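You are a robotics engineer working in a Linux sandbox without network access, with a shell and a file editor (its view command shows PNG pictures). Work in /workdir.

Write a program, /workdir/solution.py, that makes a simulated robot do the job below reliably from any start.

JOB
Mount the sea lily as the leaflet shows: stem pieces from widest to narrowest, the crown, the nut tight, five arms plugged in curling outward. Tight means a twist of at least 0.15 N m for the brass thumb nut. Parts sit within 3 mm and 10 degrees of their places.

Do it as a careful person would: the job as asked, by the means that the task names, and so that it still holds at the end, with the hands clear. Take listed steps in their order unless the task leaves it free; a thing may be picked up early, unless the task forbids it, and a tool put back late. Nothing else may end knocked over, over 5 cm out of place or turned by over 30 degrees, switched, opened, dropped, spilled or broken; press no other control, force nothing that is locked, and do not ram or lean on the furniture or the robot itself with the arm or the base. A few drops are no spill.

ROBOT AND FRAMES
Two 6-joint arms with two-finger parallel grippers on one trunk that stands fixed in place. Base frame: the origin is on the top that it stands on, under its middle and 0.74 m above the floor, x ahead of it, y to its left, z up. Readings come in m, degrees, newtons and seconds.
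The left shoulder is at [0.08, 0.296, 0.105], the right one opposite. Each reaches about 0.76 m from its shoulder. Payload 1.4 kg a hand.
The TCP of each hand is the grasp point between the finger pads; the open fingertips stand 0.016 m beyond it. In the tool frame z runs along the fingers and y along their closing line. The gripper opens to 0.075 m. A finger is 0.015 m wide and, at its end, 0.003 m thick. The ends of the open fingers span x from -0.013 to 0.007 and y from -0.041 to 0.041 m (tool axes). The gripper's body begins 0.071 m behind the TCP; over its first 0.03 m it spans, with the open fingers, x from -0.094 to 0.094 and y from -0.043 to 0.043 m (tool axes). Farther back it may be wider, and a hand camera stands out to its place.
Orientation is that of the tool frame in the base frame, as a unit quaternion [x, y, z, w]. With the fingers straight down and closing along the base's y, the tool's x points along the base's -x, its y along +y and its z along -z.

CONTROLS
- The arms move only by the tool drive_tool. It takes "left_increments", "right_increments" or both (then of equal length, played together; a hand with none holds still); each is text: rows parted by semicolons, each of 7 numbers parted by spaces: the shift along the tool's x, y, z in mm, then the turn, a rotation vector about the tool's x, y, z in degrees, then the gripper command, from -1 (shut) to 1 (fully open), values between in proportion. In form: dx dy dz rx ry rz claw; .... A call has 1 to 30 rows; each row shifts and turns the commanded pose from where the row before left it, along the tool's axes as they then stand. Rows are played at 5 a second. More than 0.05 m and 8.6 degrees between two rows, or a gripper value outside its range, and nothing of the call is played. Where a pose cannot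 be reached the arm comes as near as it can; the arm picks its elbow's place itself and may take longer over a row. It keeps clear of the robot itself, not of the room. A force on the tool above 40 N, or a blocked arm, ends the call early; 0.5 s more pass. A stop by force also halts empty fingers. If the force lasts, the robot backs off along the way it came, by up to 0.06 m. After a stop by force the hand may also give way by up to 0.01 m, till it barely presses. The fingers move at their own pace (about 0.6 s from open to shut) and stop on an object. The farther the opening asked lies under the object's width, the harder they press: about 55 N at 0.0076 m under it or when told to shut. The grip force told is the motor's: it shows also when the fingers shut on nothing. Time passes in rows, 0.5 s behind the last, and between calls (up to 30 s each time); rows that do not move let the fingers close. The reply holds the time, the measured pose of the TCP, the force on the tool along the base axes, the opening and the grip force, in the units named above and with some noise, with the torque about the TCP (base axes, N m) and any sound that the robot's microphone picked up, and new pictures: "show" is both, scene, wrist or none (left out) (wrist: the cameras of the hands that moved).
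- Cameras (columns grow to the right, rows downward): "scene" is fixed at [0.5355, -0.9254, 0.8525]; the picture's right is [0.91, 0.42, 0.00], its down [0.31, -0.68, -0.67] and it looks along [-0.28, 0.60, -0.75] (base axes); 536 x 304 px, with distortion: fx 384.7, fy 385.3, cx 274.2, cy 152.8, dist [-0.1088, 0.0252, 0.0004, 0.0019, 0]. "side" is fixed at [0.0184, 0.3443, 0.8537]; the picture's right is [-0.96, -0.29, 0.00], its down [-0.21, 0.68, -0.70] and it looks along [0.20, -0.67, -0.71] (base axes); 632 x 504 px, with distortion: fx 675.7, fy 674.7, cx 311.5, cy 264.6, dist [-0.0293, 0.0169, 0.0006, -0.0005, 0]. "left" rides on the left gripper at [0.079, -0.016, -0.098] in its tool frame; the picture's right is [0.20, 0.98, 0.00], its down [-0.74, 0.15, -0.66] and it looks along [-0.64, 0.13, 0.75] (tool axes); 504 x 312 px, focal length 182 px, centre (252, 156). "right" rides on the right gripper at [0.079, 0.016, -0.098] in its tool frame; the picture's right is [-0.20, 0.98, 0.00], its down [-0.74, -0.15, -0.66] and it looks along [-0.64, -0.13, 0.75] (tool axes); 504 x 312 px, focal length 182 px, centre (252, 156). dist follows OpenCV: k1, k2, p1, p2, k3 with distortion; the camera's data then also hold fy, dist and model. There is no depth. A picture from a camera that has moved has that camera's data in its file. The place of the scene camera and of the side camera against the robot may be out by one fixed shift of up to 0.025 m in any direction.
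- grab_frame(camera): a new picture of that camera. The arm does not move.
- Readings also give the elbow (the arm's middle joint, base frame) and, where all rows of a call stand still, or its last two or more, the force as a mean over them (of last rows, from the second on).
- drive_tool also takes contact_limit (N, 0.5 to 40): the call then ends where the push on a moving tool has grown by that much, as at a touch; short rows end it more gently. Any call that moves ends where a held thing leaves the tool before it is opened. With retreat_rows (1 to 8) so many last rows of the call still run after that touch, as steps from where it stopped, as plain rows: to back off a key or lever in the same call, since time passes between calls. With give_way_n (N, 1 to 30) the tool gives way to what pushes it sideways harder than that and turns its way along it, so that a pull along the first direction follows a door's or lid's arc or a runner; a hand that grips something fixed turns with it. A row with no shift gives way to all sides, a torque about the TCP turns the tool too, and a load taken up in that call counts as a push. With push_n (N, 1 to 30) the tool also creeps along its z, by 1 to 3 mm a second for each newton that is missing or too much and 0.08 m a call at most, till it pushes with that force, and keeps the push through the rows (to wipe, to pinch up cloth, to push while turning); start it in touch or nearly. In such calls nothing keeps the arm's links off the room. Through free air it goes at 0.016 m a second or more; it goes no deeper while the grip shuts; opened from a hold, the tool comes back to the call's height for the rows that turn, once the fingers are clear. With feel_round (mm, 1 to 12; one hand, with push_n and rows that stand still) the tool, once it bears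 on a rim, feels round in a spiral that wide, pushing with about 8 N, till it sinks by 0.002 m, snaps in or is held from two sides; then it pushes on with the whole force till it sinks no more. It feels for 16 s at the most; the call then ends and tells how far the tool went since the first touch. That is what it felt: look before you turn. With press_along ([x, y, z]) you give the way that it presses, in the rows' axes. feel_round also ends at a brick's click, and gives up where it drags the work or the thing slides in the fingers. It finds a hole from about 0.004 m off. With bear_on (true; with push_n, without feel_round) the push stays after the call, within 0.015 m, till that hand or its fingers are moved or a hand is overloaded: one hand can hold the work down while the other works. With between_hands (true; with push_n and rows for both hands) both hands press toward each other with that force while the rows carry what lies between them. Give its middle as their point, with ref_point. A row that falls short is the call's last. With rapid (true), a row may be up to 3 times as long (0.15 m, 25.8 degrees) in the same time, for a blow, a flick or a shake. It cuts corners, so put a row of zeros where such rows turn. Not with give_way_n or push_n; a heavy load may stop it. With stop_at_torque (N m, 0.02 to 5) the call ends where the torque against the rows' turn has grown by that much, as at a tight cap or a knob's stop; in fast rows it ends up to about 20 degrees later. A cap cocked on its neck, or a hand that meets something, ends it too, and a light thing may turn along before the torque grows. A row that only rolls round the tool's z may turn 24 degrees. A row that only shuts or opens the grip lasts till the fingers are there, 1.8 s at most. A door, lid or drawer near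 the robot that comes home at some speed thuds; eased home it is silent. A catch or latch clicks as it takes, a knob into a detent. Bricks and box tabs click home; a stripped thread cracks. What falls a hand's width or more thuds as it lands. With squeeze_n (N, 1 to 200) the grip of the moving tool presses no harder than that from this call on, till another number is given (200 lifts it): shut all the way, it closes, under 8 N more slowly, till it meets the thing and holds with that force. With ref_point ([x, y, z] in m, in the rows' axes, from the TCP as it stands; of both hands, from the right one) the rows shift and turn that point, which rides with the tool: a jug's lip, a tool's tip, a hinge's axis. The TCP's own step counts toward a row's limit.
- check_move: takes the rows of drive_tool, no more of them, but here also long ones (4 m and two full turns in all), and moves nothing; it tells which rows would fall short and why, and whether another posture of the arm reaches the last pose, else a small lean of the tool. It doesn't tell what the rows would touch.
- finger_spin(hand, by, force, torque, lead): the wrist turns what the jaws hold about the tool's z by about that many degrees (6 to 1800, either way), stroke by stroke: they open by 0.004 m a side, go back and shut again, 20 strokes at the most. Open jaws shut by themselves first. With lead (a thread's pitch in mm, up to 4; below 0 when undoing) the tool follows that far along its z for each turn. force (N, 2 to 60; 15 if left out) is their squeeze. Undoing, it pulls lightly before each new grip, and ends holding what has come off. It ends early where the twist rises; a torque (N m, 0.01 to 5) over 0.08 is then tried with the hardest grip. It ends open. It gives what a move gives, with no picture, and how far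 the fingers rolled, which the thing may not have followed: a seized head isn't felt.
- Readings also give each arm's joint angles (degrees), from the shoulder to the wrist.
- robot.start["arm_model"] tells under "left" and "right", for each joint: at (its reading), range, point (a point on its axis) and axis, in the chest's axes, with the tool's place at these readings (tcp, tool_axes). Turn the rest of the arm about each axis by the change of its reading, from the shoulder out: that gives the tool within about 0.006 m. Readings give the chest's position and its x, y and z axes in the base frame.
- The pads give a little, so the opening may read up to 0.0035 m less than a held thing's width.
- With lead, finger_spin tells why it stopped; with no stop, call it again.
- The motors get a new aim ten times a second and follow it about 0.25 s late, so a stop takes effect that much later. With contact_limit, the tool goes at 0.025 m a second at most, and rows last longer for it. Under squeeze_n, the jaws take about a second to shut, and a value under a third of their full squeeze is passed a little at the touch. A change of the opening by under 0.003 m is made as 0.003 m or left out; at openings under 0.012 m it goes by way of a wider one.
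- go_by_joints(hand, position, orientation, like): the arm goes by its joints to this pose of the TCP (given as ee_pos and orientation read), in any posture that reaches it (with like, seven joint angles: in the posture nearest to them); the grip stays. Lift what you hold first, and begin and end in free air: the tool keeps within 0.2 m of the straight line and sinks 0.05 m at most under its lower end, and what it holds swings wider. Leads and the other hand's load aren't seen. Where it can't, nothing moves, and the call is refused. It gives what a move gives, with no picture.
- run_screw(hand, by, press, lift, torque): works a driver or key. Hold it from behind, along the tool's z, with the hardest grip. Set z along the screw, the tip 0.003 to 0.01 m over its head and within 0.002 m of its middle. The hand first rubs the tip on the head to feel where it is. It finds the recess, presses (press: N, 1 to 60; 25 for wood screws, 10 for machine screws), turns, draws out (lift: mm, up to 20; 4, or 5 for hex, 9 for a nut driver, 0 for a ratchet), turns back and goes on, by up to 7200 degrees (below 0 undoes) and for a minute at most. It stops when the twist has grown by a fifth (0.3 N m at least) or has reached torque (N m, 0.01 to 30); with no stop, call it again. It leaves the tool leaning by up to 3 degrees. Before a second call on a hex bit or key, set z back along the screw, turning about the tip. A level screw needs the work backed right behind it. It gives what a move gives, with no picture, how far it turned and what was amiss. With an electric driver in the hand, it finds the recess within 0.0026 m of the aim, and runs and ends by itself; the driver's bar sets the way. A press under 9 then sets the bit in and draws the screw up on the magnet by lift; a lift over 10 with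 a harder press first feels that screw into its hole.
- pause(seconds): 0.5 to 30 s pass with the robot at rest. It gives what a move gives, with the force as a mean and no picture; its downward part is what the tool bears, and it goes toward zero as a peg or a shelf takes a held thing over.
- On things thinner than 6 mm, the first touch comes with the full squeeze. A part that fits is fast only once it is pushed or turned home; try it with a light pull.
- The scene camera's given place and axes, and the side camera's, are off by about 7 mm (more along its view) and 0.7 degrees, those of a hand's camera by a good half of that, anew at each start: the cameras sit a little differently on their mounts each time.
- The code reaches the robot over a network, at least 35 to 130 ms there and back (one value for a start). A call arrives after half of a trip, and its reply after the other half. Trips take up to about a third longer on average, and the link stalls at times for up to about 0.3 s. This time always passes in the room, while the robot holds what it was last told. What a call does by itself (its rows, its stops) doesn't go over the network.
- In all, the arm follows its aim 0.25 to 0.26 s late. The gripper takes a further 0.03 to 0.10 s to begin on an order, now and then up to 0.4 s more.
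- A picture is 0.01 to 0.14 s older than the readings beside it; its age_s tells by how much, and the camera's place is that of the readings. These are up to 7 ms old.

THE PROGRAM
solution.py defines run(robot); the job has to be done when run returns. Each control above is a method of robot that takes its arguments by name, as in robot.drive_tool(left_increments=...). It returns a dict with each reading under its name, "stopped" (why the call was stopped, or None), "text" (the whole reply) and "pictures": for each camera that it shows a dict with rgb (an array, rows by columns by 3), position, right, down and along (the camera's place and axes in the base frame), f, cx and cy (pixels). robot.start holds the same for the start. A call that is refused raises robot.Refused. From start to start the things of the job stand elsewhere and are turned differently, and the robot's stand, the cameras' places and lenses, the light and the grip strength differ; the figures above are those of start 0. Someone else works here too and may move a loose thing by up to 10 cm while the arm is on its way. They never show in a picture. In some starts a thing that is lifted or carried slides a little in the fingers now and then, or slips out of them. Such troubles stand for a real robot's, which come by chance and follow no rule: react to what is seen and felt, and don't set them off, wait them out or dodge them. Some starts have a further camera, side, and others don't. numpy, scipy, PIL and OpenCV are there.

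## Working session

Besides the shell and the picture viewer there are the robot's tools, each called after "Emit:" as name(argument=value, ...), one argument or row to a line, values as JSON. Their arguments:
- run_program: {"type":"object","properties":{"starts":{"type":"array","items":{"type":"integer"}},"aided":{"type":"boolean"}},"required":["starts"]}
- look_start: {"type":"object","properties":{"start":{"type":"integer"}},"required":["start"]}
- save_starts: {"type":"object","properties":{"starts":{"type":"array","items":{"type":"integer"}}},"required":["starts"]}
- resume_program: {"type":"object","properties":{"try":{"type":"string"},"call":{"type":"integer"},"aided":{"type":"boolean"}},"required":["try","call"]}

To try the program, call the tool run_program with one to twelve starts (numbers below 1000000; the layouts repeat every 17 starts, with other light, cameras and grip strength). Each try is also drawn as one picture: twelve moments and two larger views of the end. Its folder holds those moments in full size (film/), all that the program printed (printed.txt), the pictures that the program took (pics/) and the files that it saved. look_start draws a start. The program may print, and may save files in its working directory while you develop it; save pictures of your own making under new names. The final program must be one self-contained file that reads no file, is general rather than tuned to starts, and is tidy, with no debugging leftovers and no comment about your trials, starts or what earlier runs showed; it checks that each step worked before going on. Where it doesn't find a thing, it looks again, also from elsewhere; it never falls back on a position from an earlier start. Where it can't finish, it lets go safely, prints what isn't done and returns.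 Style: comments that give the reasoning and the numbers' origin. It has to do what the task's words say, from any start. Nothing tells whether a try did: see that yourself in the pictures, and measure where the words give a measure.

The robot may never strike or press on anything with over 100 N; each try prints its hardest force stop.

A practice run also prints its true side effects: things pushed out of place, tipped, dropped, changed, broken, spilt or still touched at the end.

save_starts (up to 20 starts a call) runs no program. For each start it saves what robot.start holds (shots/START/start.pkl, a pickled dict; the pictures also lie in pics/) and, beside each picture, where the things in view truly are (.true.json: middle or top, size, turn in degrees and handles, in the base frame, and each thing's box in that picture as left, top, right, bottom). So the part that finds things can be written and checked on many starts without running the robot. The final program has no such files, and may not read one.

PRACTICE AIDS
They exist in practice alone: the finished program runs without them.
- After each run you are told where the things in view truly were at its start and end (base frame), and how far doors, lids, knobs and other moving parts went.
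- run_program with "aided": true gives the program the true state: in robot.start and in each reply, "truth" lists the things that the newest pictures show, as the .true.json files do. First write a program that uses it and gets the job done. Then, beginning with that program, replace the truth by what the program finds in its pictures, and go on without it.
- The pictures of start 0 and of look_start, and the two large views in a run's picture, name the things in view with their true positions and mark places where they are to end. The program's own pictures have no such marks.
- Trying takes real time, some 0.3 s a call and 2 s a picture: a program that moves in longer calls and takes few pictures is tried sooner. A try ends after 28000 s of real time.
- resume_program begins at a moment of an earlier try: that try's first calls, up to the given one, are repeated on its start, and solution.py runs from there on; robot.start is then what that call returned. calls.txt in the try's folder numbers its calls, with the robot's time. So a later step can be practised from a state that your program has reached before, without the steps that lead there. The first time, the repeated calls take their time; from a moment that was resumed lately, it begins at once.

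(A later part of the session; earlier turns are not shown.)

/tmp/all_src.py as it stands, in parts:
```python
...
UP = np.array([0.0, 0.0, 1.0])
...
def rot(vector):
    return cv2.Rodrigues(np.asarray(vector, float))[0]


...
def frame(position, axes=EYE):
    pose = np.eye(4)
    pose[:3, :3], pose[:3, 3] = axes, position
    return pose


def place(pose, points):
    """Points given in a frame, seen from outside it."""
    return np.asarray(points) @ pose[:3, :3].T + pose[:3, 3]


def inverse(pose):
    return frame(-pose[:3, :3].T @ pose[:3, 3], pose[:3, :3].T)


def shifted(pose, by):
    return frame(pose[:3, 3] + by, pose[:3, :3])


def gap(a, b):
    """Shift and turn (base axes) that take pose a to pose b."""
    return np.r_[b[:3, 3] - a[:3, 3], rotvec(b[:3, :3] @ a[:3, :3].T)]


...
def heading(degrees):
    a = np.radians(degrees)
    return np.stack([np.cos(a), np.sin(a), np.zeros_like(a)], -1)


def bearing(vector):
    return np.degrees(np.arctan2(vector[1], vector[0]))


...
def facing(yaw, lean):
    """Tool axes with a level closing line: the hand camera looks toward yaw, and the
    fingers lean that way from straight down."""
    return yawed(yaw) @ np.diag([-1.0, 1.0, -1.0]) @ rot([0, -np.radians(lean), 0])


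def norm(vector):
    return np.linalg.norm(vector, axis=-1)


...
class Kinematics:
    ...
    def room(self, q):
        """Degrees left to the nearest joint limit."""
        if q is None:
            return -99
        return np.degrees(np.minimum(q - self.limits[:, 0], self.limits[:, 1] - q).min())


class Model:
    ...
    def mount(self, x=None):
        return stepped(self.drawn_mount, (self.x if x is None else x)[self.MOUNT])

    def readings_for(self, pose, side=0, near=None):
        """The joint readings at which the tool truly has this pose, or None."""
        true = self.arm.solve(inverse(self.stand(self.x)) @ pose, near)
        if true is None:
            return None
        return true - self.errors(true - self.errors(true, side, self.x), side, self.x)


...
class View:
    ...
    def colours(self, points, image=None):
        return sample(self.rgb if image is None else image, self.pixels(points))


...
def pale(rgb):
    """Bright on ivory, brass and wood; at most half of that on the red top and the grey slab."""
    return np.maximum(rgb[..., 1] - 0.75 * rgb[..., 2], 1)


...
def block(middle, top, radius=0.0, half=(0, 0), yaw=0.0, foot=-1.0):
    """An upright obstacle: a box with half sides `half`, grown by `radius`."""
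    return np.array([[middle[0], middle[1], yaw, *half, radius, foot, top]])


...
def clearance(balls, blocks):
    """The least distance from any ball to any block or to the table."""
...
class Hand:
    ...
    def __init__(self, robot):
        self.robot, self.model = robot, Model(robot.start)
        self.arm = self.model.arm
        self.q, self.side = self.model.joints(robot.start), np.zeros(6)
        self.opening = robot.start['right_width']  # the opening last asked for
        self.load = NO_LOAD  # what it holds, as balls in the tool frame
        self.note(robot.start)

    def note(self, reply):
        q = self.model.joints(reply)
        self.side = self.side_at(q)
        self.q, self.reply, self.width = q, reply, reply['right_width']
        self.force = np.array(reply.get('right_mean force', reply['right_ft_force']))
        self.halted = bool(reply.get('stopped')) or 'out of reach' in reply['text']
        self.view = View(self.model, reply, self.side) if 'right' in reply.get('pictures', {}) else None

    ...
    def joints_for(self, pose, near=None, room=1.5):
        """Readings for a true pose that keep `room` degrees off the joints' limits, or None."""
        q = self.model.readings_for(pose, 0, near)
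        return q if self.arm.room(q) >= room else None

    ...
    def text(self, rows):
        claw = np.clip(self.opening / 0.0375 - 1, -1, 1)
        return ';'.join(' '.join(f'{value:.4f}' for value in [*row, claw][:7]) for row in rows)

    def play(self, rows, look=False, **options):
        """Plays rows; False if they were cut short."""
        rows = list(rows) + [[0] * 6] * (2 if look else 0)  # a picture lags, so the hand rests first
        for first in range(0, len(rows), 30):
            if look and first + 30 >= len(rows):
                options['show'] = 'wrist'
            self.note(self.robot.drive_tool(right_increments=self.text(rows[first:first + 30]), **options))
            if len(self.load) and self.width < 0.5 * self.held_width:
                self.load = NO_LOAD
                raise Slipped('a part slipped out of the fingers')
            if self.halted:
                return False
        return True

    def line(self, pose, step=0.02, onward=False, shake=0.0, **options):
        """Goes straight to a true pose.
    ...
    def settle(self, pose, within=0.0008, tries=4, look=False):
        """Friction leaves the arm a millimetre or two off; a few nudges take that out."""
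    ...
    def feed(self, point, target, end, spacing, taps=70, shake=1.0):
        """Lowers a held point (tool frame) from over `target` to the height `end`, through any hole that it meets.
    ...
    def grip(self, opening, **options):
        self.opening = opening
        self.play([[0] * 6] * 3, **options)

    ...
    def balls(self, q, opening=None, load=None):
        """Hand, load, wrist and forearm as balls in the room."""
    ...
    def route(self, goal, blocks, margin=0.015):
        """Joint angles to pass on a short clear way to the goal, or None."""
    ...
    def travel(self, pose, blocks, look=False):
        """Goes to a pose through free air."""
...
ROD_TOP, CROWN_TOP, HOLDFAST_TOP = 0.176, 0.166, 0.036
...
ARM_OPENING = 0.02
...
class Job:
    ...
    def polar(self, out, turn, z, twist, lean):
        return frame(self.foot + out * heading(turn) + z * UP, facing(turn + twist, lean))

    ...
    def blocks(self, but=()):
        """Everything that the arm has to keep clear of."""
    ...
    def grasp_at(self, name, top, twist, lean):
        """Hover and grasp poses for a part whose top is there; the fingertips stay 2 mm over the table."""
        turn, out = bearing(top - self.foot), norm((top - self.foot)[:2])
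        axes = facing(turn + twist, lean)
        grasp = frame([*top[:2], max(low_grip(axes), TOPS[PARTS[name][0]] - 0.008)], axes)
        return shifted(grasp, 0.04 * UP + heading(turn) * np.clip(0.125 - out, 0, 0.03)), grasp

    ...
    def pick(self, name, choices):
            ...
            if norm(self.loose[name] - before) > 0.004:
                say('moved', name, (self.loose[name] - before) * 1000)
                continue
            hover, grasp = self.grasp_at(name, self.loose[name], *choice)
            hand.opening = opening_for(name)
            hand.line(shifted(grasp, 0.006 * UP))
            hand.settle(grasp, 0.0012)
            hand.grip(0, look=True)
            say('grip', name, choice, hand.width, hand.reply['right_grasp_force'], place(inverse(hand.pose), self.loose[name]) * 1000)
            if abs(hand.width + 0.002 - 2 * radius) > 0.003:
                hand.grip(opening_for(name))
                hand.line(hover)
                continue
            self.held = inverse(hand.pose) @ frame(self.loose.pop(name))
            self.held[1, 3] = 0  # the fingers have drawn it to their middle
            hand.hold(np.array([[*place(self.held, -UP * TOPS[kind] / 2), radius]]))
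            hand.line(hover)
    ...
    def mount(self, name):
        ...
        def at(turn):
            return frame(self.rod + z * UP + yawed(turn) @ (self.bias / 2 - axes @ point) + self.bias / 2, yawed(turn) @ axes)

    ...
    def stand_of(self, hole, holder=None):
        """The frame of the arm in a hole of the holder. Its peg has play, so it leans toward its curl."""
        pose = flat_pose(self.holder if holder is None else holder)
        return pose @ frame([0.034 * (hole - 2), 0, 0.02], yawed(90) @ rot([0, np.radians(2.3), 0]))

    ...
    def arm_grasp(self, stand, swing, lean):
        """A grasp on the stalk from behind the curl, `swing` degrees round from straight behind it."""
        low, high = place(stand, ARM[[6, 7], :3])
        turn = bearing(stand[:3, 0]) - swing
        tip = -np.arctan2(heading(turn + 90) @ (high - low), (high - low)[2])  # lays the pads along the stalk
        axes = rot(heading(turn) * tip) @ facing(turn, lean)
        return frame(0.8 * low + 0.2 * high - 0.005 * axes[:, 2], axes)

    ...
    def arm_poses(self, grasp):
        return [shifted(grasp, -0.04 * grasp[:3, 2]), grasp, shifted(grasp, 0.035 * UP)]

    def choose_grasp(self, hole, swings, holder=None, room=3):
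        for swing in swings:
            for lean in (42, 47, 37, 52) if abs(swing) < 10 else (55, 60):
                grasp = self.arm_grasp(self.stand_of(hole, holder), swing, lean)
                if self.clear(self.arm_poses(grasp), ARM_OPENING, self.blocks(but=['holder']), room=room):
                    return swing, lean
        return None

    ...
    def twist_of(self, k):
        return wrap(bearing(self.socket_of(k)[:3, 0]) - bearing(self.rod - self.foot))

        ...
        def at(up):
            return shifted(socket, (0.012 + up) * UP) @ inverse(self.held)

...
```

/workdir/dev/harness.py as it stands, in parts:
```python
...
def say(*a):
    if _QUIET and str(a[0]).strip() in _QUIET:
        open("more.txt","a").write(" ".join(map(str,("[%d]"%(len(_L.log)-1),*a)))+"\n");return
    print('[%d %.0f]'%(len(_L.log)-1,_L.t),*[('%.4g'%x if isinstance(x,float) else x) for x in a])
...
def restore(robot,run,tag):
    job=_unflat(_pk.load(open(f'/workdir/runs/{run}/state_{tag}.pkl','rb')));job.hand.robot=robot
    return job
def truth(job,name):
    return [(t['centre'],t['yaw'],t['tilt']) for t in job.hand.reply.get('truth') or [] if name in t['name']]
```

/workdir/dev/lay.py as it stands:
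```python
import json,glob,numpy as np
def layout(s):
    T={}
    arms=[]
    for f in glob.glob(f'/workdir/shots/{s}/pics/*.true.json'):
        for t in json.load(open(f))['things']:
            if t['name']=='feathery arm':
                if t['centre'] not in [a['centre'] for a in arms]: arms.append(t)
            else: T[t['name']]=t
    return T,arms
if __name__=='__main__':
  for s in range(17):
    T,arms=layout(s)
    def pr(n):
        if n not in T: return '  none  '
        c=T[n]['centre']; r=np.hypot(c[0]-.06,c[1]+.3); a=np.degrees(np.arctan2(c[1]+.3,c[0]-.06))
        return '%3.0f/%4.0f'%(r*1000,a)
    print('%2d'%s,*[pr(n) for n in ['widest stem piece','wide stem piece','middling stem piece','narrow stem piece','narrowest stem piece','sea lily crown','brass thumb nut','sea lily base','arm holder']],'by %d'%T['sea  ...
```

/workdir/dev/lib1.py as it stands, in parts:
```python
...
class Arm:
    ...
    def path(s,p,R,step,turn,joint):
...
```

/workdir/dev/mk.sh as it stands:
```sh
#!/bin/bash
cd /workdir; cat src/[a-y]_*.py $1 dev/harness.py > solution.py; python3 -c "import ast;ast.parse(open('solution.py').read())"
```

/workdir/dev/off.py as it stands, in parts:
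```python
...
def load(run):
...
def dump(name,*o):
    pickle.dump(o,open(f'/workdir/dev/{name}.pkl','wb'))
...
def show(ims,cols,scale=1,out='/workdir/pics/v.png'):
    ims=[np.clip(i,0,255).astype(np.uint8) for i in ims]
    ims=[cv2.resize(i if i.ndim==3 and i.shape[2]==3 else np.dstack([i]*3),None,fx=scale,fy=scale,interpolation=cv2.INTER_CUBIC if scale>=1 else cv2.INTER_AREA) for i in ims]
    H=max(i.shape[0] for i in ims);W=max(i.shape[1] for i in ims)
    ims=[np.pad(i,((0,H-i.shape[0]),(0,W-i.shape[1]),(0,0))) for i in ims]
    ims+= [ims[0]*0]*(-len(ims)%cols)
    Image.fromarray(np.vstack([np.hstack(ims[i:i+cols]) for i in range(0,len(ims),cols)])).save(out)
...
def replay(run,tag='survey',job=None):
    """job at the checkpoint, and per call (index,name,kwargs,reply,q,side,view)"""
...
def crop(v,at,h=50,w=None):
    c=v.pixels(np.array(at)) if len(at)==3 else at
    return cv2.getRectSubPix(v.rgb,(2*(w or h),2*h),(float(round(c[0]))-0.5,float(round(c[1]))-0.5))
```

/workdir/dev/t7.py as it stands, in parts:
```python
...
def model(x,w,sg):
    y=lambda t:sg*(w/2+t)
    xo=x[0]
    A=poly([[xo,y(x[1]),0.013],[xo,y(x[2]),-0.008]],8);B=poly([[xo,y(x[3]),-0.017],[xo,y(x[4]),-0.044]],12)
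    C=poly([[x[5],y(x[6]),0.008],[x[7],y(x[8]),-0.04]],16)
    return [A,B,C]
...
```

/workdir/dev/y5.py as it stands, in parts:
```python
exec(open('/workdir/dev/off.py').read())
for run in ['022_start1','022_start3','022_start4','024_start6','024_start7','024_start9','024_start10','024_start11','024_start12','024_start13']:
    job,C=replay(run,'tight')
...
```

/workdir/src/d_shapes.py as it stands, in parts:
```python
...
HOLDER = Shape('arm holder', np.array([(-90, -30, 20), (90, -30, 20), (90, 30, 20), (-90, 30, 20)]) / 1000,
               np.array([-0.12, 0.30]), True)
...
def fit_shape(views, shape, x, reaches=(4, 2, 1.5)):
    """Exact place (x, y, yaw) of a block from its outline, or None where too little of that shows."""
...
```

Emit:
resume_program(
  try="024_start6",
  call=313,
  aided=true,
)

```text
start 6: the program ran to its end; ended at 905 s after 128 calls; force stops 0; side effects: none; picture: runs/025_start6/film.png
truly, at the start (base frame, m): sea lily base middle [0.338, -0.255, 0.088], turned -44.0 degrees; widest stem piece middle [0.159, -0.268, 0.01], turned -32.0 degrees; wide stem piece middle [0.247, -0.162, 0.01], turned -58.0 degrees; middling stem piece middle [0.132, -0.099, 0.01], turned -79.0 degrees; narrow stem piece middle [0.158, -0.357, 0.01], turned -63.0 degrees; narrowest stem piece middle [0.213, -0.117, 0.01], turned -63.0 degrees; sea lily crown middle [0.305, -0.485, 0.015], turned -53.0 degrees; feathery arm middle [0.486, -0.403, 0.056], turned 22.0 degrees; feathery arm middle [0.498, -0.434, 0.056], turned 22.0 degrees; feathery arm middle [0.511, -0.466, 0.056], turned 22.0 degrees; feathery arm middle [0.523, -0.498, 0.056], turned 22.0 degrees; feathery arm middle [0.536, -0.529, 0.056], turned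 22.0 degrees; brass thumb nut middle [0.238, -0.422, 0.006], turned -125.0 degrees; arm holder middle [0.494, -0.473, 0.011], turned -68.0 degrees; sea lily leaflet middle [0.456, -0.07, 0.133], turned -54.0 degrees
truly, at the end (base frame, m): sea lily base middle [0.338, -0.254, 0.088], turned -44.0 degrees; widest stem piece middle [0.336, -0.257, 0.046], turned -26.0 degrees; wide stem piece middle [0.337, -0.257, 0.066], turned -89.0 degrees; middling stem piece middle [0.337, -0.257, 0.086], turned -143.0 degrees; narrowest stem piece middle [0.337, -0.257, 0.126], turned -107.0 degrees; sea lily crown middle [0.336, -0.257, 0.151], turned -5.0 degrees; feathery arm middle [0.483, -0.403, 0.056], turned 23.0 degrees; feathery arm middle [0.497, -0.435, 0.056], turned 23.0 degrees; feathery arm middle [0.51, -0.466, 0.056], turned 23.0 degrees; feathery arm middle [0.523, -0.498, 0.056], turned 23.0 degrees; feathery arm middle [0.536, -0.528, 0.056], turned 23.0 degrees; brass thumb nut middle [0.337, -0.257, 0.172], turned -95.0 degrees; arm holder middle [0.492, -0.473, 0.011], turned -67.0 degrees; sea lily leaflet middle [0.456, -0.07, 0.133], turned -54.0 degrees
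[0 0] 696 024_start6
[8 713] 0 0 0 0 0.003 err [ 0.02 -0.03 -0.  ] [-0.01 -0.    0.  ] [-0.16  0.31 -4.85] [0.28 0.29 0.  ] [([0.493, -0.473, 0.011], -68.0, 0)]
[18 728] 0 -2.3 0 0 0.003 err [1.28 1.23 0.91] [-0.09  0.5   0.27] [ 0.53  0.32 -4.19] [ 0.13  0.38 -0.12] [([0.493, -0.473, 0.011], -68.0, 0)]
[29 747] 0 -2.3 0 0.5 0.003 err [ 0.07 -0.93  0.28] [-0.19  0.48 -0.06] [-0.4  -0.2  -1.27] [-0.25  0.4   0.07] [([0.493, -0.473, 0.011], -68.0, 0)]
[41 767] 0 -2.3 0 0 0.001 err [ 0.28 -0.88  0.25] [ 0.14  0.23 -0.09] [ 0.09 -0.59 -5.11] [ 0.23  0.32 -0.14] [([0.494, -0.474, 0.011], -68.0, 0)]
[53 786] 0 -2.3 1.5 0 0.003 err [-0.37 -0.42  0.27] [-0.26  0.35 -0.01] [-0.41 -0.07 -3.44] [-0.03  0.51  0.03] [([0.494, -0.473, 0.011], -68.0, 0)]
[65 805] 0 -2.3 -1.5 0 0.003 err [ 0.02 -0.89  0.56] [ 0.02  0.22 -0.22] [-0.53 -0.24 -4.17] [-0.03  0.25 -0.12] [([0.493, -0.473, 0.011], -68.0, 0)]
[77 824] 0 -4 0 0 0.003 err [ 0.55 -0.68  0.82] [-0.09  0.23 -0.02] [-0.03  0.2  -3.93] [-0.07  0.2  -0.05] [([0.493, -0.473, 0.011], -68.0, 0)]
[89 843] 0 -1 0 0 0.003 err [ 0.44 -0.22  0.13] [-0.03  0.32 -0.1 ] [-0.23 -0.01 -4.31] [ 0.07  0.48 -0.1 ] [([0.493, -0.473, 0.011], -67.0, 0)]
[101 862] 2 0 0 0 0.003 err [0. 0. 0.] [ 0.  0. -0.] [ 0.36 -0.41 -2.02] [0.21 0.15 0.  ] [([0.493, -0.473, 0.011], -67.0, 0)]
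[113 881] 2 -2.3 0 0 0.003 err [-0.   -0.31 -0.03] [-0.05  0.43  0.01] [ 0.07  0.52 -5.31] [0.09 0.17 0.1 ] [([0.493, -0.473, 0.011], -67.0, 0)]
[125 901] 2 -2.3 0 0.5 0.003 err [-0.25 -0.73  0.57] [-0.3   0.49 -0.17] [-0.29  0.53 -0.82] [-0.12  0.35 -0.01] [([0.492, -0.473, 0.011], -67.0, 0)]
```

```bash
cd /workdir && cat > dev/x10.py <<'E'

def run(robot):
    k=int(round(robot.start['time']))
    name={696:'024_start6',650:'024_start9',659:'024_start10'}
    name=name[min(name,key=lambda t:abs(t-k))];say(k,name)
    job=restore(robot,name,'tight');hand=job.hand
    hand.opening=ARM_OPENING
    for hole in (0,):
      swing,lean=job.choose_grasp(hole,(0,5,10,15,20))
      for a,along,shake,step in [(0,1,.5,.003),(0,0,.5,.003),(-2.3,0,.5,.003),(-2.3,0,0,.003),(-2.3,0,1,.0015),(0,1,.5,.003),(-2.3,0,.5,.003),(-2.3,0,0,.01)]:
        view=hand.travel(job.arm_poses(job.arm_grasp(job.stand_of(hole),swing,lean))[0],job.blocks(),look=True)
        h=fit_shape([view],HOLDER,job.holder);job.holder=job.holder if h is None else h
        stand=job.stand_of(hole);pre,grasp,_=job.arm_poses(job.arm_grasp(stand,swing,lean))
        hand.line(grasp,0.008);hand.settle(grasp,0.0006);hand.grip(0)
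        p0=hand.pose;piv=stand@frame([0,0,-0.006])
        p1=piv@frame([0,0,0],rot(np.radians([0,a,0])))@inverse(piv)@p0
        hand.line(p1)
        p2=shifted(p1,0.018*(stand[:3,2] if along else UP))
        hand.line(p2,step,onward=True,shake=shake,look=True);e2=gap(p2,hand.pose)
        say(hole,a,along,shake,step,hand.width,'err',e2[:3]@stand[:3,:3]*1000,np.degrees(e2[3:])@stand[:3,:3],truth(job,'holder'))
        if truth(job,'holder')[0][0][2]>0.012: hand.line(p1,0.003,onward=True)
        else:
            p1=piv@frame([0,0,0],rot(np.radians([0,-2.3,0])))@inverse(piv)@p0
            hand.settle(shifted(p1,0.015*UP),0.0005)
            tip=place(inverse(p0)@stand,[0,0,-0.012]);at=place(p1,tip)
            hand.feed(tip,at+0.015*UP,at[2]+0.002,0.0005,20)
        hand.grip(ARM_OPENING);hand.line(pre,0.01)
_QUIET=('tap',)
E
dev/mk.sh dev/x10.py
```

```text
(no output)
```

Emit:
resume_program(
  try="024_start6",
  call=313,
  aided=true,
)

```text
start 6: the program ran to its end; ended at 935 s after 128 calls; force stops 0; side effects: none; picture: runs/026_start6/film.png
truly, at the start (base frame, m): sea lily base middle [0.338, -0.255, 0.088], turned -44.0 degrees; widest stem piece middle [0.159, -0.268, 0.01], turned -32.0 degrees; wide stem piece middle [0.247, -0.162, 0.01], turned -58.0 degrees; middling stem piece middle [0.132, -0.099, 0.01], turned -79.0 degrees; narrow stem piece middle [0.158, -0.357, 0.01], turned -63.0 degrees; narrowest stem piece middle [0.213, -0.117, 0.01], turned -63.0 degrees; sea lily crown middle [0.305, -0.485, 0.015], turned -53.0 degrees; feathery arm middle [0.486, -0.403, 0.056], turned 22.0 degrees; feathery arm middle [0.498, -0.434, 0.056], turned 22.0 degrees; feathery arm middle [0.511, -0.466,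 0.056], turned 22.0 degrees; feathery arm middle [0.523, -0.498, 0.056], turned 22.0 degrees; feathery arm middle [0.536, -0.529, 0.056], turned 22.0 degrees; brass thumb nut middle [0.238, -0.422, 0.006], turned -125.0 degrees; arm holder middle [0.494, -0.473, 0.011], turned -68.0 degrees; sea lily leaflet middle [0.456, -0.07, 0.133], turned -54.0 degrees
truly, at the end (base frame, m): sea lily base middle [0.338, -0.254, 0.088], turned -44.0 degrees; widest stem piece middle [0.336, -0.257, 0.046], turned -26.0 degrees; wide stem piece middle [0.337, -0.257, 0.066], turned -89.0 degrees; middling stem piece middle [0.337, -0.257, 0.086], turned -143.0 degrees; narrow stem piece middle [0.337, -0.257, 0.106], turned 23.0 degrees; sea lily crown middle [0.336, -0.257, 0.151], turned -5.0 degrees; feathery arm middle [0.469, -0.4, 0.056], turned 23.0 degrees; feathery arm middle [0.482, -0.432, 0.056], turned 23.0 degrees; feathery arm middle [0.495, -0.463, 0.056], turned 23.0 degrees; feathery arm middle [0.509, -0.494, 0.056], turned 23.0 degrees; feathery arm middle [0.522, -0.525, 0.056], turned 23.0 degrees; brass thumb nut middle [0.337, -0.257, 0.172], turned -95.0 degrees; arm holder middle [0.478, -0.47, 0.011], turned -67.0 degrees; sea lily leaflet middle [0.456, -0.07, 0.133], turned -54.0 degrees
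[0 0] 696 024_start6
[9 717] 0 0 1 0.5 0.003 0.0056 err [-2.9   1.12 -8.98] [ 0.71  1.19 -0.33] [([0.489, -0.472, 0.016], -69.0, 3)]
[21 738] 0 0 0 0.5 0.003 0.0056 err [-3.9   3.88 -8.17] [1.25 1.32 0.01] [([0.481, -0.47, 0.016], -69.0, 3)]
[31 756] 0 -2.3 0 0.5 0.003 0.0055 err [ 0.41 -0.94 -1.65] [-0.05  0.36  0.02] [([0.482, -0.47, 0.011], -68.0, 0)]
[49 788] 0 -2.3 0 0 0.003 0.0055 err [-0.03  0.47 -4.89] [ 0.35  0.26 -0.16] [([0.481, -0.47, 0.011], -68.0, 0)]
[65 820] 0 -2.3 0 1 0.0015 0.0055 err [-0.34  0.11 -1.61] [0.23 0.22 0.1 ] [([0.481, -0.47, 0.011], -68.0, 0)]
[89 864] 0 0 1 0.5 0.003 0.0055 err [-0.24  1.01 -1.02] [ 0.09  0.04 -0.11] [([0.479, -0.47, 0.011], -68.0, 0)]
[103 890] 0 -2.3 0 0.5 0.003 0.0055 err [ 0.35  0.41 -0.39] [-0.    0.04  0.02] [([0.479, -0.47, 0.011], -67.0, 0)]
[119 918] 0 -2.3 0 0 0.01 0.0055 err [ 0.09  0.42 -5.5 ] [ 0.27  0.61 -0.26] [([0.478, -0.47, 0.011], -67.0, 0)]
```

```bash
cd /workdir && cat > dev/y8.py <<'E'
exec(open('/workdir/dev/off.py').read())
job=restore(None,'024_start11','arm2');hand=job.hand
B=job.blocks();print(job.plugged,[job.twist_of(k) for k in range(5)],'now',clearance(hand.balls(hand.q),B))
point=job.rod+CROWN_TOP*UP
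for slope in (42,46,50,54):
  for twist in (0,10,-10,20):
    turn=bearing(point-job.foot)+twist;axes=facing(turn,slope-19);eye=point-0.18*facing(turn,slope)[:,2]
    pose=frame(eye-axes@hand.model.mount()[:3,3],axes);q=hand.joints_for(pose,room=3)
    print(slope,twist,pose[:3,3]-point,None if q is None else (clearance(hand.balls(q),B),hand.route(q,B) is not None))
E
python3 dev/y8.py
```

```text
[0, 1] [np.float64(-104.2410733181488), np.float64(-32.24107331814881), np.float64(39.75892668185119), np.float64(111.75892668185122), np.float64(-176.24107331814884)] now 0.024404007251814422
42 0 [-0.   -0.02  0.07] (np.float64(-2.3928622099351083e-05), True)
42 10 [-0.   -0.02  0.07] (np.float64(0.0019082755838023529), True)
42 -10 [-0.01 -0.01  0.07] (np.float64(0.0007958139625909057), True)
42 20 [ 0.   -0.02  0.07] (np.float64(0.006062151422047844), True)
46 0 [-0.01 -0.02  0.07] (np.float64(-0.0003847373547736187), True)
46 10 [-0.01 -0.02  0.07] (np.float64(-0.001054921791950869), True)
46 -10 [-0.01 -0.01  0.07] (np.float64(0.0008021457411485251), True)
46 20 [-0.   -0.02  0.07] (np.float64(0.0014370141705063707), True)
50 0 [-0.01 -0.02  0.07] (np.float64(-0.00036620038678517736), True)
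50 10 [-0.01 -0.02  0.07] (np.float64(-0.002359807013837426), True)
50 -10 [-0.02 -0.01  0.07] (np.float64(0.0012832793983495036), True)
50 20 [-0.01 -0.02  0.07] (np.float64(-0.0020461337072956607), True)
54 0 [-0.02 -0.02  0.07] (np.float64(-0.00020761087793083697), True)
54 10 [-0.02 -0.02  0.07] (np.float64(-0.0024357303535656083), True)
54 -10 [-0.02 -0.01  0.07] (np.float64(0.0038163310801382546), True)
54 20 [-0.01 -0.02  0.07] (np.float64(-0.004122496164028919), True)
```

```bash
cd /workdir && cat > dev/y9.py <<'E'
exec(open('/workdir/dev/off.py').read())
from lay import layout
for s in range(17):
    T,arms=layout(s);b=np.array(T['sea lily base']['centre'])
    o=[]
    if 'arm holder' in T:
        h=T['arm holder'];o.append(clearance(np.array([[*b[:2],1,0.]]),block(h['centre'],2,0,(.09,.03),np.radians(h['yaw']))))
    else: o.append(np.nan)
    l=T['sea lily leaflet'];o.append(clearance(np.array([[*b[:2],1,0.]]),block(l['centre'],2,0,np.array(l['size'][:2])/2,np.radians(l['yaw']))))
    print(s,np.array(o)*1000,end=' ; ')
print(l['size'])
E
cd dev && python3 y9.py; cd ..; python3 - <<'E'
exec(open('/workdir/dev/off.py').read())
job,C=replay('024_start12','survey')
print(job.loose)
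for c in C[125:162]:
    if c is None: continue
    p=c['pose'];r=c['r'];print(c['i'],p[:3,3]*1000,'r %.0f'%(norm((p[:3,3]-job.foot)[:2])*1000),'yaw %.0f lean %.0f'%(bearing(p[:3,1])-90,np.degrees(np.arcsin(p[2,0]*-1))),r['right_ft_force'],r['right_width'],len(c['k']['right_increments'].split(';')),np.degrees(c['q']))
E
```

```text
{'middling stem piece': array([ 0.1 , -0.19,  0.02]), 'narrow stem piece': array([ 0.15, -0.3 ,  0.02]), 'narrowest stem piece': array([ 0.19, -0.16,  0.02]), 'wide stem piece': array([ 0.29, -0.07,  0.02]), 'widest stem piece': array([ 0.2 , -0.37,  0.02]), 'crown': array([ 0.41, -0.52,  0.03]), 'nut': array([ 0.25, -0.44,  0.01])}
136 [ 101.28 -181.4    60.09] r 126 yaw 26 lean 0 [1.0, 0.8, 1.2] 0.075 26 [ 56.92 -22.54 137.05  65.09  85.05  34.17]
137 [  96.36 -190.18   31.95] r 116 yaw 27 lean -0 [0.2, 2.2, 1.0] 0.0439 2 [ 56.6  -23.09 144.    58.9   85.03  33.72]
138 [  95.21 -191.51   28.2 ] r 114 yaw 27 lean -0 [0.0, 5.0, 2.5] 0.0439 6 [ 56.49 -23.29 145.02  58.01  84.78  33.4 ]
139 [  95.48 -191.53   28.18] r 114 yaw 27 lean -0 [0.3, 1.6, 1.3] 0.0439 6 [ 56.49 -23.27 145.01  57.99  84.9   33.4 ]
140 [  95.48 -191.53   28.18] r 114 yaw 27 lean -0 [0.3, 0.5, 1.1] 0.0439 6 [ 56.49 -23.27 145.01  57.99  84.9   33.4 ]
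141 [  95.48 -191.53   28.18] r 114 yaw 27 lean -0 [0.5, 0.4, 0.7] 0.0439 6 [ 56.49 -23.27 145.01  57.99  84.9   33.4 ]
142 [  95.54 -191.53   28.04] r 114 yaw 27 lean -0 [-0.7, -0.3, 1.1] 0.0253 5 [ 56.43 -23.37 145.09  57.9   84.8   33.19]
143 [  98.46 -181.38   56.4 ] r 125 yaw 27 lean 0 [-0.7, -1.3, -0.9] 0.0253 2 [ 57.61 -22.84 138.04  64.22  84.79  34.41]
147 [ 119.   -141.95   56.61] r 169 yaw 25 lean -0 [-1.7, -2.1, -1.2] 0.0253 4 [ 58.42 -11.41 130.33  61.15  84.92  37.09]
148 [ 118.82 -139.88   28.  ] r 171 yaw 25 lean 0 [2.1, 1.8, 5.5] 0.0253 2 [ 58.91  -9.51 135.64  53.2   85.    37.39]
149 [ 118.57 -139.89   26.95] r 170 yaw 25 lean -0 [0.1, -2.3, 13.4] 0.0253 6 [ 59.04  -9.11 135.61  53.14  85.07  37.39]
150 [ 118.41 -139.93   25.7 ] r 170 yaw 25 lean 0 [0.6, -1.7, 23.1] 0.0253 6 [ 59.09  -9.53 136.17  52.48  85.01  37.2 ]
151 [ 117.66 -141.26   20.6 ] r 169 yaw 26 lean -1 [1.5, -2.7, 28.6] 0.025 6 [ 58.99  -7.95 136.39  52.02  84.91  36.91]
152 [ 117.67 -140.35   15.69] r 170 yaw 25 lean -0 [0.0, -2.2, 25.9] 0.0246 6 [ 58.79  -8.02 137.57  50.22  84.83  37.8 ]
153 [ 114.34 -138.28   17.73] r 171 yaw 24 lean -1 [-0.8, 0.0, 3.3] 0.0437 3 [ 58.74  -8.4  137.47  50.51  83.48  38.11]
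154 [ 120.03 -142.4    51.35] r 169 yaw 25 lean 1 [-1.6, -5.7, -3.3] 0.0447 2 [ 59.2  -11.78 131.6   59.54  86.3   37.79]
157 [ 117.44 -140.03   59.89] r 170 yaw 50 lean 12 [1.1, 0.6, 1.6] 0.0747 9 [ 66.43 -22.19 135.86  54.27  88.32  19.69]
158 [ 116.75 -137.44   24.96] r 172 yaw 51 lean 12 [0.5, -0.9, 2.2] 0.0447 2 [ 67.19 -19.81 142.67  44.59  88.42  19.68]
159 [ 118.01 -138.45   17.49] r 172 yaw 51 lean 12 [-0.8, 0.2, 2.0] 0.0445 6 [ 66.51 -18.32 143.54  43.01  88.29  19.23]
160 [ 118.19 -138.12   17.37] r 172 yaw 51 lean 12 [-0.1, -0.6, 1.6] 0.0255 5 [ 66.43 -18.44 143.64  42.81  88.15  19.12]
161 [ 116.97 -139.87   53.8 ] r 170 yaw 50 lean 12 [-0.4, -0.3, -1.6] 0.0253 3 [ 66.5  -21.49 136.79  52.98  88.32  19.61]Traceback (most recent call last):
  File "/workdir/dev/y9.py", line 9, in <module>
    l=T['sea lily leaflet'];o.append(clearance(np.array([[*b[:2],1,0.]]),block(l['centre'],2,0,np.array(l['size'][:2])/2,np.radians(l['yaw']))))
      ~^^^^^^^^^^^^^^^^^^^^
KeyError: 'sea lily leaflet'
```

```bash
cd /workdir && cat > dev/y10.py <<'E'
exec(open('/workdir/dev/off.py').read())
job=restore(None,'024_start8','survey');hand=job.hand
for r in (0.06,0.07,0.08,0.09,0.10,0.11):
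  print('r',r)
  for tw in (0,-20,-40,-60,-80):
    s=''
    for lean in (10,0,-10,-15,-20,-25,-30,-35,-40):
        top=job.foot+r*heading(10)+0.02*UP
        h,g=job.grasp_at('narrow stem piece',top,tw,lean)
        q=hand.model.readings_for(g);q2=hand.model.readings_for(h)
        s+=' %4.0f/%-4.0f'%(hand.arm.room(q),hand.arm.room(q2))
    print('   ',tw,s)
g=job.grasp_at('narrow stem piece',job.foot+0.077*heading(10)+0.02*UP,0,-20)[1];print(np.degrees(hand.model.readings_for(g)))
E
python3 dev/y10.py; cat runs/024_start8/printed.txt | cut -c1-200; grep -c check_move runs/024_start8/calls.txt; python3 - <<'E'
import pickle
L=pickle.load(open('/workdir/runs/024_start8/log.pkl','rb'))
print([r['text'][:160] for n,k,r in L if n=='check_move'][-4:])
E
```

```text
r 0.06
    0    19/22     22/20     25/17     24/15     24/14     22/12     21/10     20/8      18/6   
    -20    19/21     22/20     25/17     24/15     24/14     23/12     21/10     20/9      19/7   
    -40    19/20     21/19     24/17     24/15     24/14     23/13     22/11     21/10     20/8   
    -60    19/17     20/17     23/16     24/15     23/14     23/13     23/12     22/11     21/10  
    -80    17/14     19/16     20/15     21/15     23/14     23/14     23/13     23/13     23/12  
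r 0.07
    0    19/24     23/21     26/18     25/16     24/14     23/12     21/10     19/8      18/6   
    -20    19/23     23/21     26/18     25/16     24/14     23/12     21/10     20/8      18/6   
    -40    19/22     22/20     26/17     25/16     24/15     23/13     22/11     21/10     19/8   
    -60    19/19     21/19     24/17     25/16     24/15     24/14     23/13     22/11     21/10  
    -80    19/16     20/17     21/17     22/16     24/16     24/15     24/14     23/13     23/13  
r 0.08
    0    20/25     24/22     27/18     26/16     24/14     22/12     21/10     19/7      17/5   
    -20    20/25     24/22     27/18     26/16     24/14     23/12     21/10     19/8      17/6   
    -40    20/23     23/21     27/18     26/17     25/15     23/13     22/11     20/9      19/7   
    -60    20/21     22/20     25/18     26/17     25/16     24/14     23/13     22/12     21/10  
    -80    20/18     21/19     23/18     24/17     25/17     25/16     25/15     24/14     23/13  
r 0.09
    0    21/27     26/23     28/19     26/16     24/14     22/12     20/9      18/7      16/4   
    -20    21/27     26/23     28/19     26/17     24/14     23/12     21/10     19/7      16/5   
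    -40    21/25     25/23     28/19     26/17     25/15     23/13     22/11     20/9      18/7   
    -60    21/23     24/22     27/19     27/18     26/16     25/15     23/13     22/12     21/10  
    -80    21/19     22/20     24/19     25/18     26/18     26/17     25/16     24/15     23/13  
r 0.1
    0    22/28     27/24     28/19     26/16     24/14     22/11     20/9      17/6      15/4   
    -20    22/27     27/24     28/19     27/17     25/14     22/12     20/9      18/7      16/5   
    -40    22/26     26/23     28/19     27/17     25/15     24/13     22/11     20/9      17/7   
    -60    22/23     25/22     28/20     27/18     26/17     25/15     24/13     22/12     20/10  
    -80    22/20     23/21     25/20     26/19     27/18     27/17     26/16     25/15     24/14  
r 0.11
    0    24/28     29/24     29/19     27/16     24/14     22/11     19/9      17/6      14/4   
    -20    24/27     29/24     29/19     27/17     25/14     22/12     20/9      17/7      15/5   
    -40    24/26     28/23     29/19     27/17     25/15     23/13     21/11     19/9      17/7   
    -60    24/23     26/22     29/20     28/18     27/17     25/15     24/13     22/12     20/10  
    -80    24/20     25/21     26/20     28/19     28/18     27/17     26/16     25/15     24/14  
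[  9.52  -4.21 141.83  63.9   89.93  -1.58]
[15 42] base [ 0.31 -0.25  5.63] holder [ 0.53 -0.43  5.71] 7 12
[86 192] moved narrow stem piece [-81.09  11.9    0.  ]
Traceback (most recent call last): | File "solution.py", line 1484, in run | File "solution.py", line 1452, in run | File "solution.py", line 1181, in mount | File "solution.py", line 1177, in take | 
56
["right hand would fall short: row 3 (row 3: the arm would meet the robot's body; short by 0.019 m and 0.0 degrees; no clear posture reaches the last pose from he", "right hand would fall short: row 3 (row 3: the arm would meet the robot's body; short by 0.007 m and 0.0 degrees; no clear posture reaches the last pose from he", "right hand would fall short: row 5 (row 5: the arm would meet the robot's body; short by 0.027 m and 0.0 degrees; no clear posture reaches the last pose from he", "right hand would fall short: row 3 (row 3: the arm would meet the robot's body; short by 0.029 m and 0.0 degrees; no clear posture reaches the last pose from he"]
```

```bash
cd /workdir && cat > dev/x11.py <<'E'

def run(robot):
    import re,pickle
    job=Job(robot);hand=job.hand;arm=hand.arm
    hand.travel(job.polar(0.22,10,0.12,0,0),job.blocks())
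    out=[]
    for opening in (0.075,0.03):
      hand.grip(opening)
      for turn in (10,-40,70) if opening>0.05 else (10,):
        for z in (0.017,0.057):
          for tw in (0,-20,-40,-60,-80,-100,20,40,60,80,100) if turn==10 and opening>0.05 else (0,-60,60):
            s=''
            for lean in (20,10,0,-10,-20,-30,-40):
                poses=[job.polar(0.22,turn,0.12,tw,max(lean,0)),job.polar(0.2,turn,z,tw,lean),job.polar(0.03,turn,z,tw,lean)]
                rows=hand.rows(poses)
                t=robot.check_move(right_increments=hand.text(rows))['text']
                m=re.findall(r"row (\d): ([^;]*); short by ([\d.]+) m and ([\d.]+)",t)
                if not m: v=30
                elif m[0][0]!='3': v=-1
                else: v=30+1000*float(m[0][2])
                out.append((opening,turn,z,tw,lean,v,t))
                s+=' %4.0f%s'%(v,'' if not m or 'body' in m[0][1] else '*')
            print(opening,turn,z,tw,s)
    pickle.dump(out,open('grid.pkl','wb'))
E
dev/mk.sh dev/x11.py
```

```text
(no output)
```

Emit:
run_program(
  starts=[8],
  aided=true,
)

```text
start 8: the program ran to its end; ended at 40 s after 283 calls; force stops 0; side effects: lily base is still touched; picture: runs/027_start8/film.png
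truly, at the start (base frame, m): sea lily base middle [0.318, -0.253, 0.088], turned -37.0 degrees; widest stem piece middle [0.166, -0.275, 0.01], turned -44.0 degrees; wide stem piece middle [0.157, -0.083, 0.01], turned -11.0 degrees; middling stem piece middle [0.149, -0.206, 0.01], turned -55.0 degrees; narrow stem piece middle [0.214, -0.336, 0.01], turned -14.0 degrees; narrowest stem piece middle [0.195, -0.133, 0.01], turned -29.0 degrees; sea lily crown middle [0.381, -0.449, 0.015], turned -52.0 degrees; feathery arm middle [0.488, -0.38, 0.056], turned 58.0 degrees; feathery arm middle [0.517, -0.398, 0.056], turned 58.0 degrees; feathery arm middle [0.546, -0.417, 0.056], turned 58.0 degrees; feathery arm middle [0.574, -0.435, 0.056], turned 58.0 degrees; feathery arm middle [0.603, -0.453, 0.056], turned 58.0 degrees; brass thumb nut middle [0.246, -0.457, 0.006], turned -164.0 degrees; sea lily leaflet middle [0.511, -0.088, 0.133], turned -31.0 degrees; arm holder middle [0.536, -0.432, 0.011], turned -32.0 degrees
truly, at the end (base frame, m): sea lily base middle [0.315, -0.24, 0.097], turned -37.0 degrees; widest stem piece middle [0.166, -0.275, 0.01], turned -44.0 degrees; wide stem piece middle [0.157, -0.083, 0.01], turned -11.0 degrees; middling stem piece middle [0.149, -0.206, 0.01], turned -55.0 degrees; narrow stem piece middle [0.214, -0.336, 0.01], turned -14.0 degrees; narrowest stem piece middle [0.195, -0.133, 0.01], turned -29.0 degrees; sea lily crown middle [0.381, -0.449, 0.015], turned -52.0 degrees; feathery arm middle [0.488, -0.38, 0.056], turned 58.0 degrees; feathery arm middle [0.517, -0.398, 0.056], turned 58.0 degrees; feathery arm middle [0.546, -0.417, 0.056], turned 58.0 degrees; feathery arm middle [0.574, -0.435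, 0.056], turned 58.0 degrees; feathery arm middle [0.603, -0.453, 0.056], turned 58.0 degrees; brass thumb nut middle [0.246, -0.457, 0.006], turned -164.0 degrees; sea lily leaflet middle [0.511, -0.088, 0.133], turned -31.0 degrees; arm holder middle [0.536, -0.432, 0.011], turned -32.0 degrees
0.075 10 0.017 0    -1  198  174  154  134  116   98
0.075 10 0.017 -20   161  148  134  111  101   91   82
0.075 10 0.017 -40   136  128  115  100   91   89   84
0.075 10 0.017 -60   149  144  136  127  114  104  102
0.075 10 0.017 -80   148  148  147  143  136  127  113
0.075 10 0.017 -100   150  151  151  149  146  143  137
0.075 10 0.017 20    -1  199  179  161  145  124  104
0.075 10 0.017 40   168  168  159  152  141  124  108
0.075 10 0.017 60   143  136  128  117  120  120  117
0.075 10 0.017 80   147  146  143  138  130  131  132
0.075 10 0.017 100   148  149  146  152  155  156  154
0.075 10 0.057 0    -1  180  155  132  114  104   95
0.075 10 0.057 -20   119  106   98   90   86   87   88
0.075 10 0.057 -40   136  126  117  109  103   99  100
0.075 10 0.057 -60   148  144  137  131  123  119  112
0.075 10 0.057 -80   148  146  145  142  139  135  130
0.075 10 0.057 -100   140  144  148  149  149  147  145
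0.075 10 0.057 20    -1  183  164  139  120  111  102
0.075 10 0.057 40   157  150  143  132  117  107  100
0.075 10 0.057 60   147  139  130  122  115  108  107
0.075 10 0.057 80   152  148  143  138  134  127  122
0.075 10 0.057 100   141  143  144  144  142  140  151
0.075 -40 0.017 0    -1   -1  183  161  142  120  105
0.075 -40 0.017 -60   154  154  154  152  151  148  146
0.075 -40 0.017 60   148  144  136  127  115  119  118
0.075 -40 0.057 0    -1  188  165  140  120  122  123
0.075 -40 0.057 -60   145  139  137  137  138  138  138
0.075 -40 0.057 60   153  146  139  131  124  116  111
0.075 70 0.017 0   192  178  153  133  114   95   92
0.075 70 0.017 -60   170  164  157  150  148  145  143
0.075 70 0.017 60   167  161  156  150   -1   -1   -1
0.075 70 0.057 0   181  157  132  111  106  109   -1*
0.075 70 0.057 -60   149  149  150  151  152  153  154
0.075 70 0.057 60   147  147  148  150  152   -1   -1
0.03 10 0.017 0    -1  195  172  151  131  113   96
0.03 10 0.017 -60   135  130  122  112  102   91   83
0.03 10 0.017 60   131  123  123  116  122  120  112
0.03 10 0.057 0   199  176  152  128  111  102   -1*
0.03 10 0.057 -60   130  124  119  114  108  102   98
0.03 10 0.057 60   130  123  115  107  100   94   96
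```

```bash
cd /workdir && cat > dev/y11.py <<'E'
exec(open('/workdir/dev/off.py').read())
import os
ims=[]
for run in sorted(os.listdir('/workdir/runs')):
    if not run.startswith(('022','024')) or not os.path.exists(f'/workdir/runs/{run}/state_nut.pkl'): continue
    job,C=replay(run,'nut');C=[c for c in C if c]
    vs=[c for c in C[17:] if c['v'] is not None and c['r']['right_grasp_force']<20 and norm((c['pose'][:3,3]-job.rod)[:2])<0.015 and 0.19<c['pose'][2,3]<0.21][:6]
    s=run[4:]
    for k,c in enumerate(vs[:5]):
        v=c['v'];top=0.036+0.02*(k+1)
        near=job.rod+0.003*heading(bearing(v.eye-job.rod));side=heading(bearing(v.eye-job.rod)+90)
        z=np.arange(0.04,0.165,0.001)
        img=pale(v.rgb)
        prof=v.colours(near+z[:,None]*UP,img)[:,0]
        lp=np.log(np.maximum(prof,1))
        step=np.array([lp[max(0,i-10):i].mean()-lp[i:i+10].mean() for i in range(3,len(z)-3)])
        s+=' | %3.0f %.2f'%((z[3:-3][step.argmax()]-top)*1000,step.max())
        if run in('024_start7','024_start11'): ims.append(crop(v,job.rod+0.1*UP,40))
    print(s)
show(ims,5,3.5)
E
python3 dev/y11.py
```

```text
start1 |  -3 0.63 |  -2 0.54 |  -2 0.50 |  -2 0.67 |  -1 0.62
start3 |  -3 0.63 |  -2 0.82 |  -3 0.92 |  -1 0.65 |  -3 1.23
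start4 |  -3 0.50 |  -3 0.55 |  -3 0.65 |  -3 0.69 |  -4 0.86
start10 |  -3 0.49 |  -2 0.51 |   0 0.52 |  -1 0.49 |  -1 0.78
start11 |  -3 0.71 |  -2 0.68 |  -1 0.67 |   0 0.70 |  -2 0.81
start12 |  -3 0.38 |  -4 0.58 |  -2 0.52 |  -2 0.70 |  -2 0.81
start13 |  -4 0.42 |  -6 0.51 |  -5 0.56 |  -4 0.61 |  -3 0.55
start6 |  -4 0.47 |  -2 0.56 |  -2 0.61 |  -2 0.62 |  -2 0.72
start7 |  -1 0.45 |  -2 0.49 |  -2 0.60 |  -1 0.59 |  -2 0.84
start9 |  -3 0.50 |  -1 0.45 |  -1 0.46 |  -3 0.61 |  -3 0.70
```

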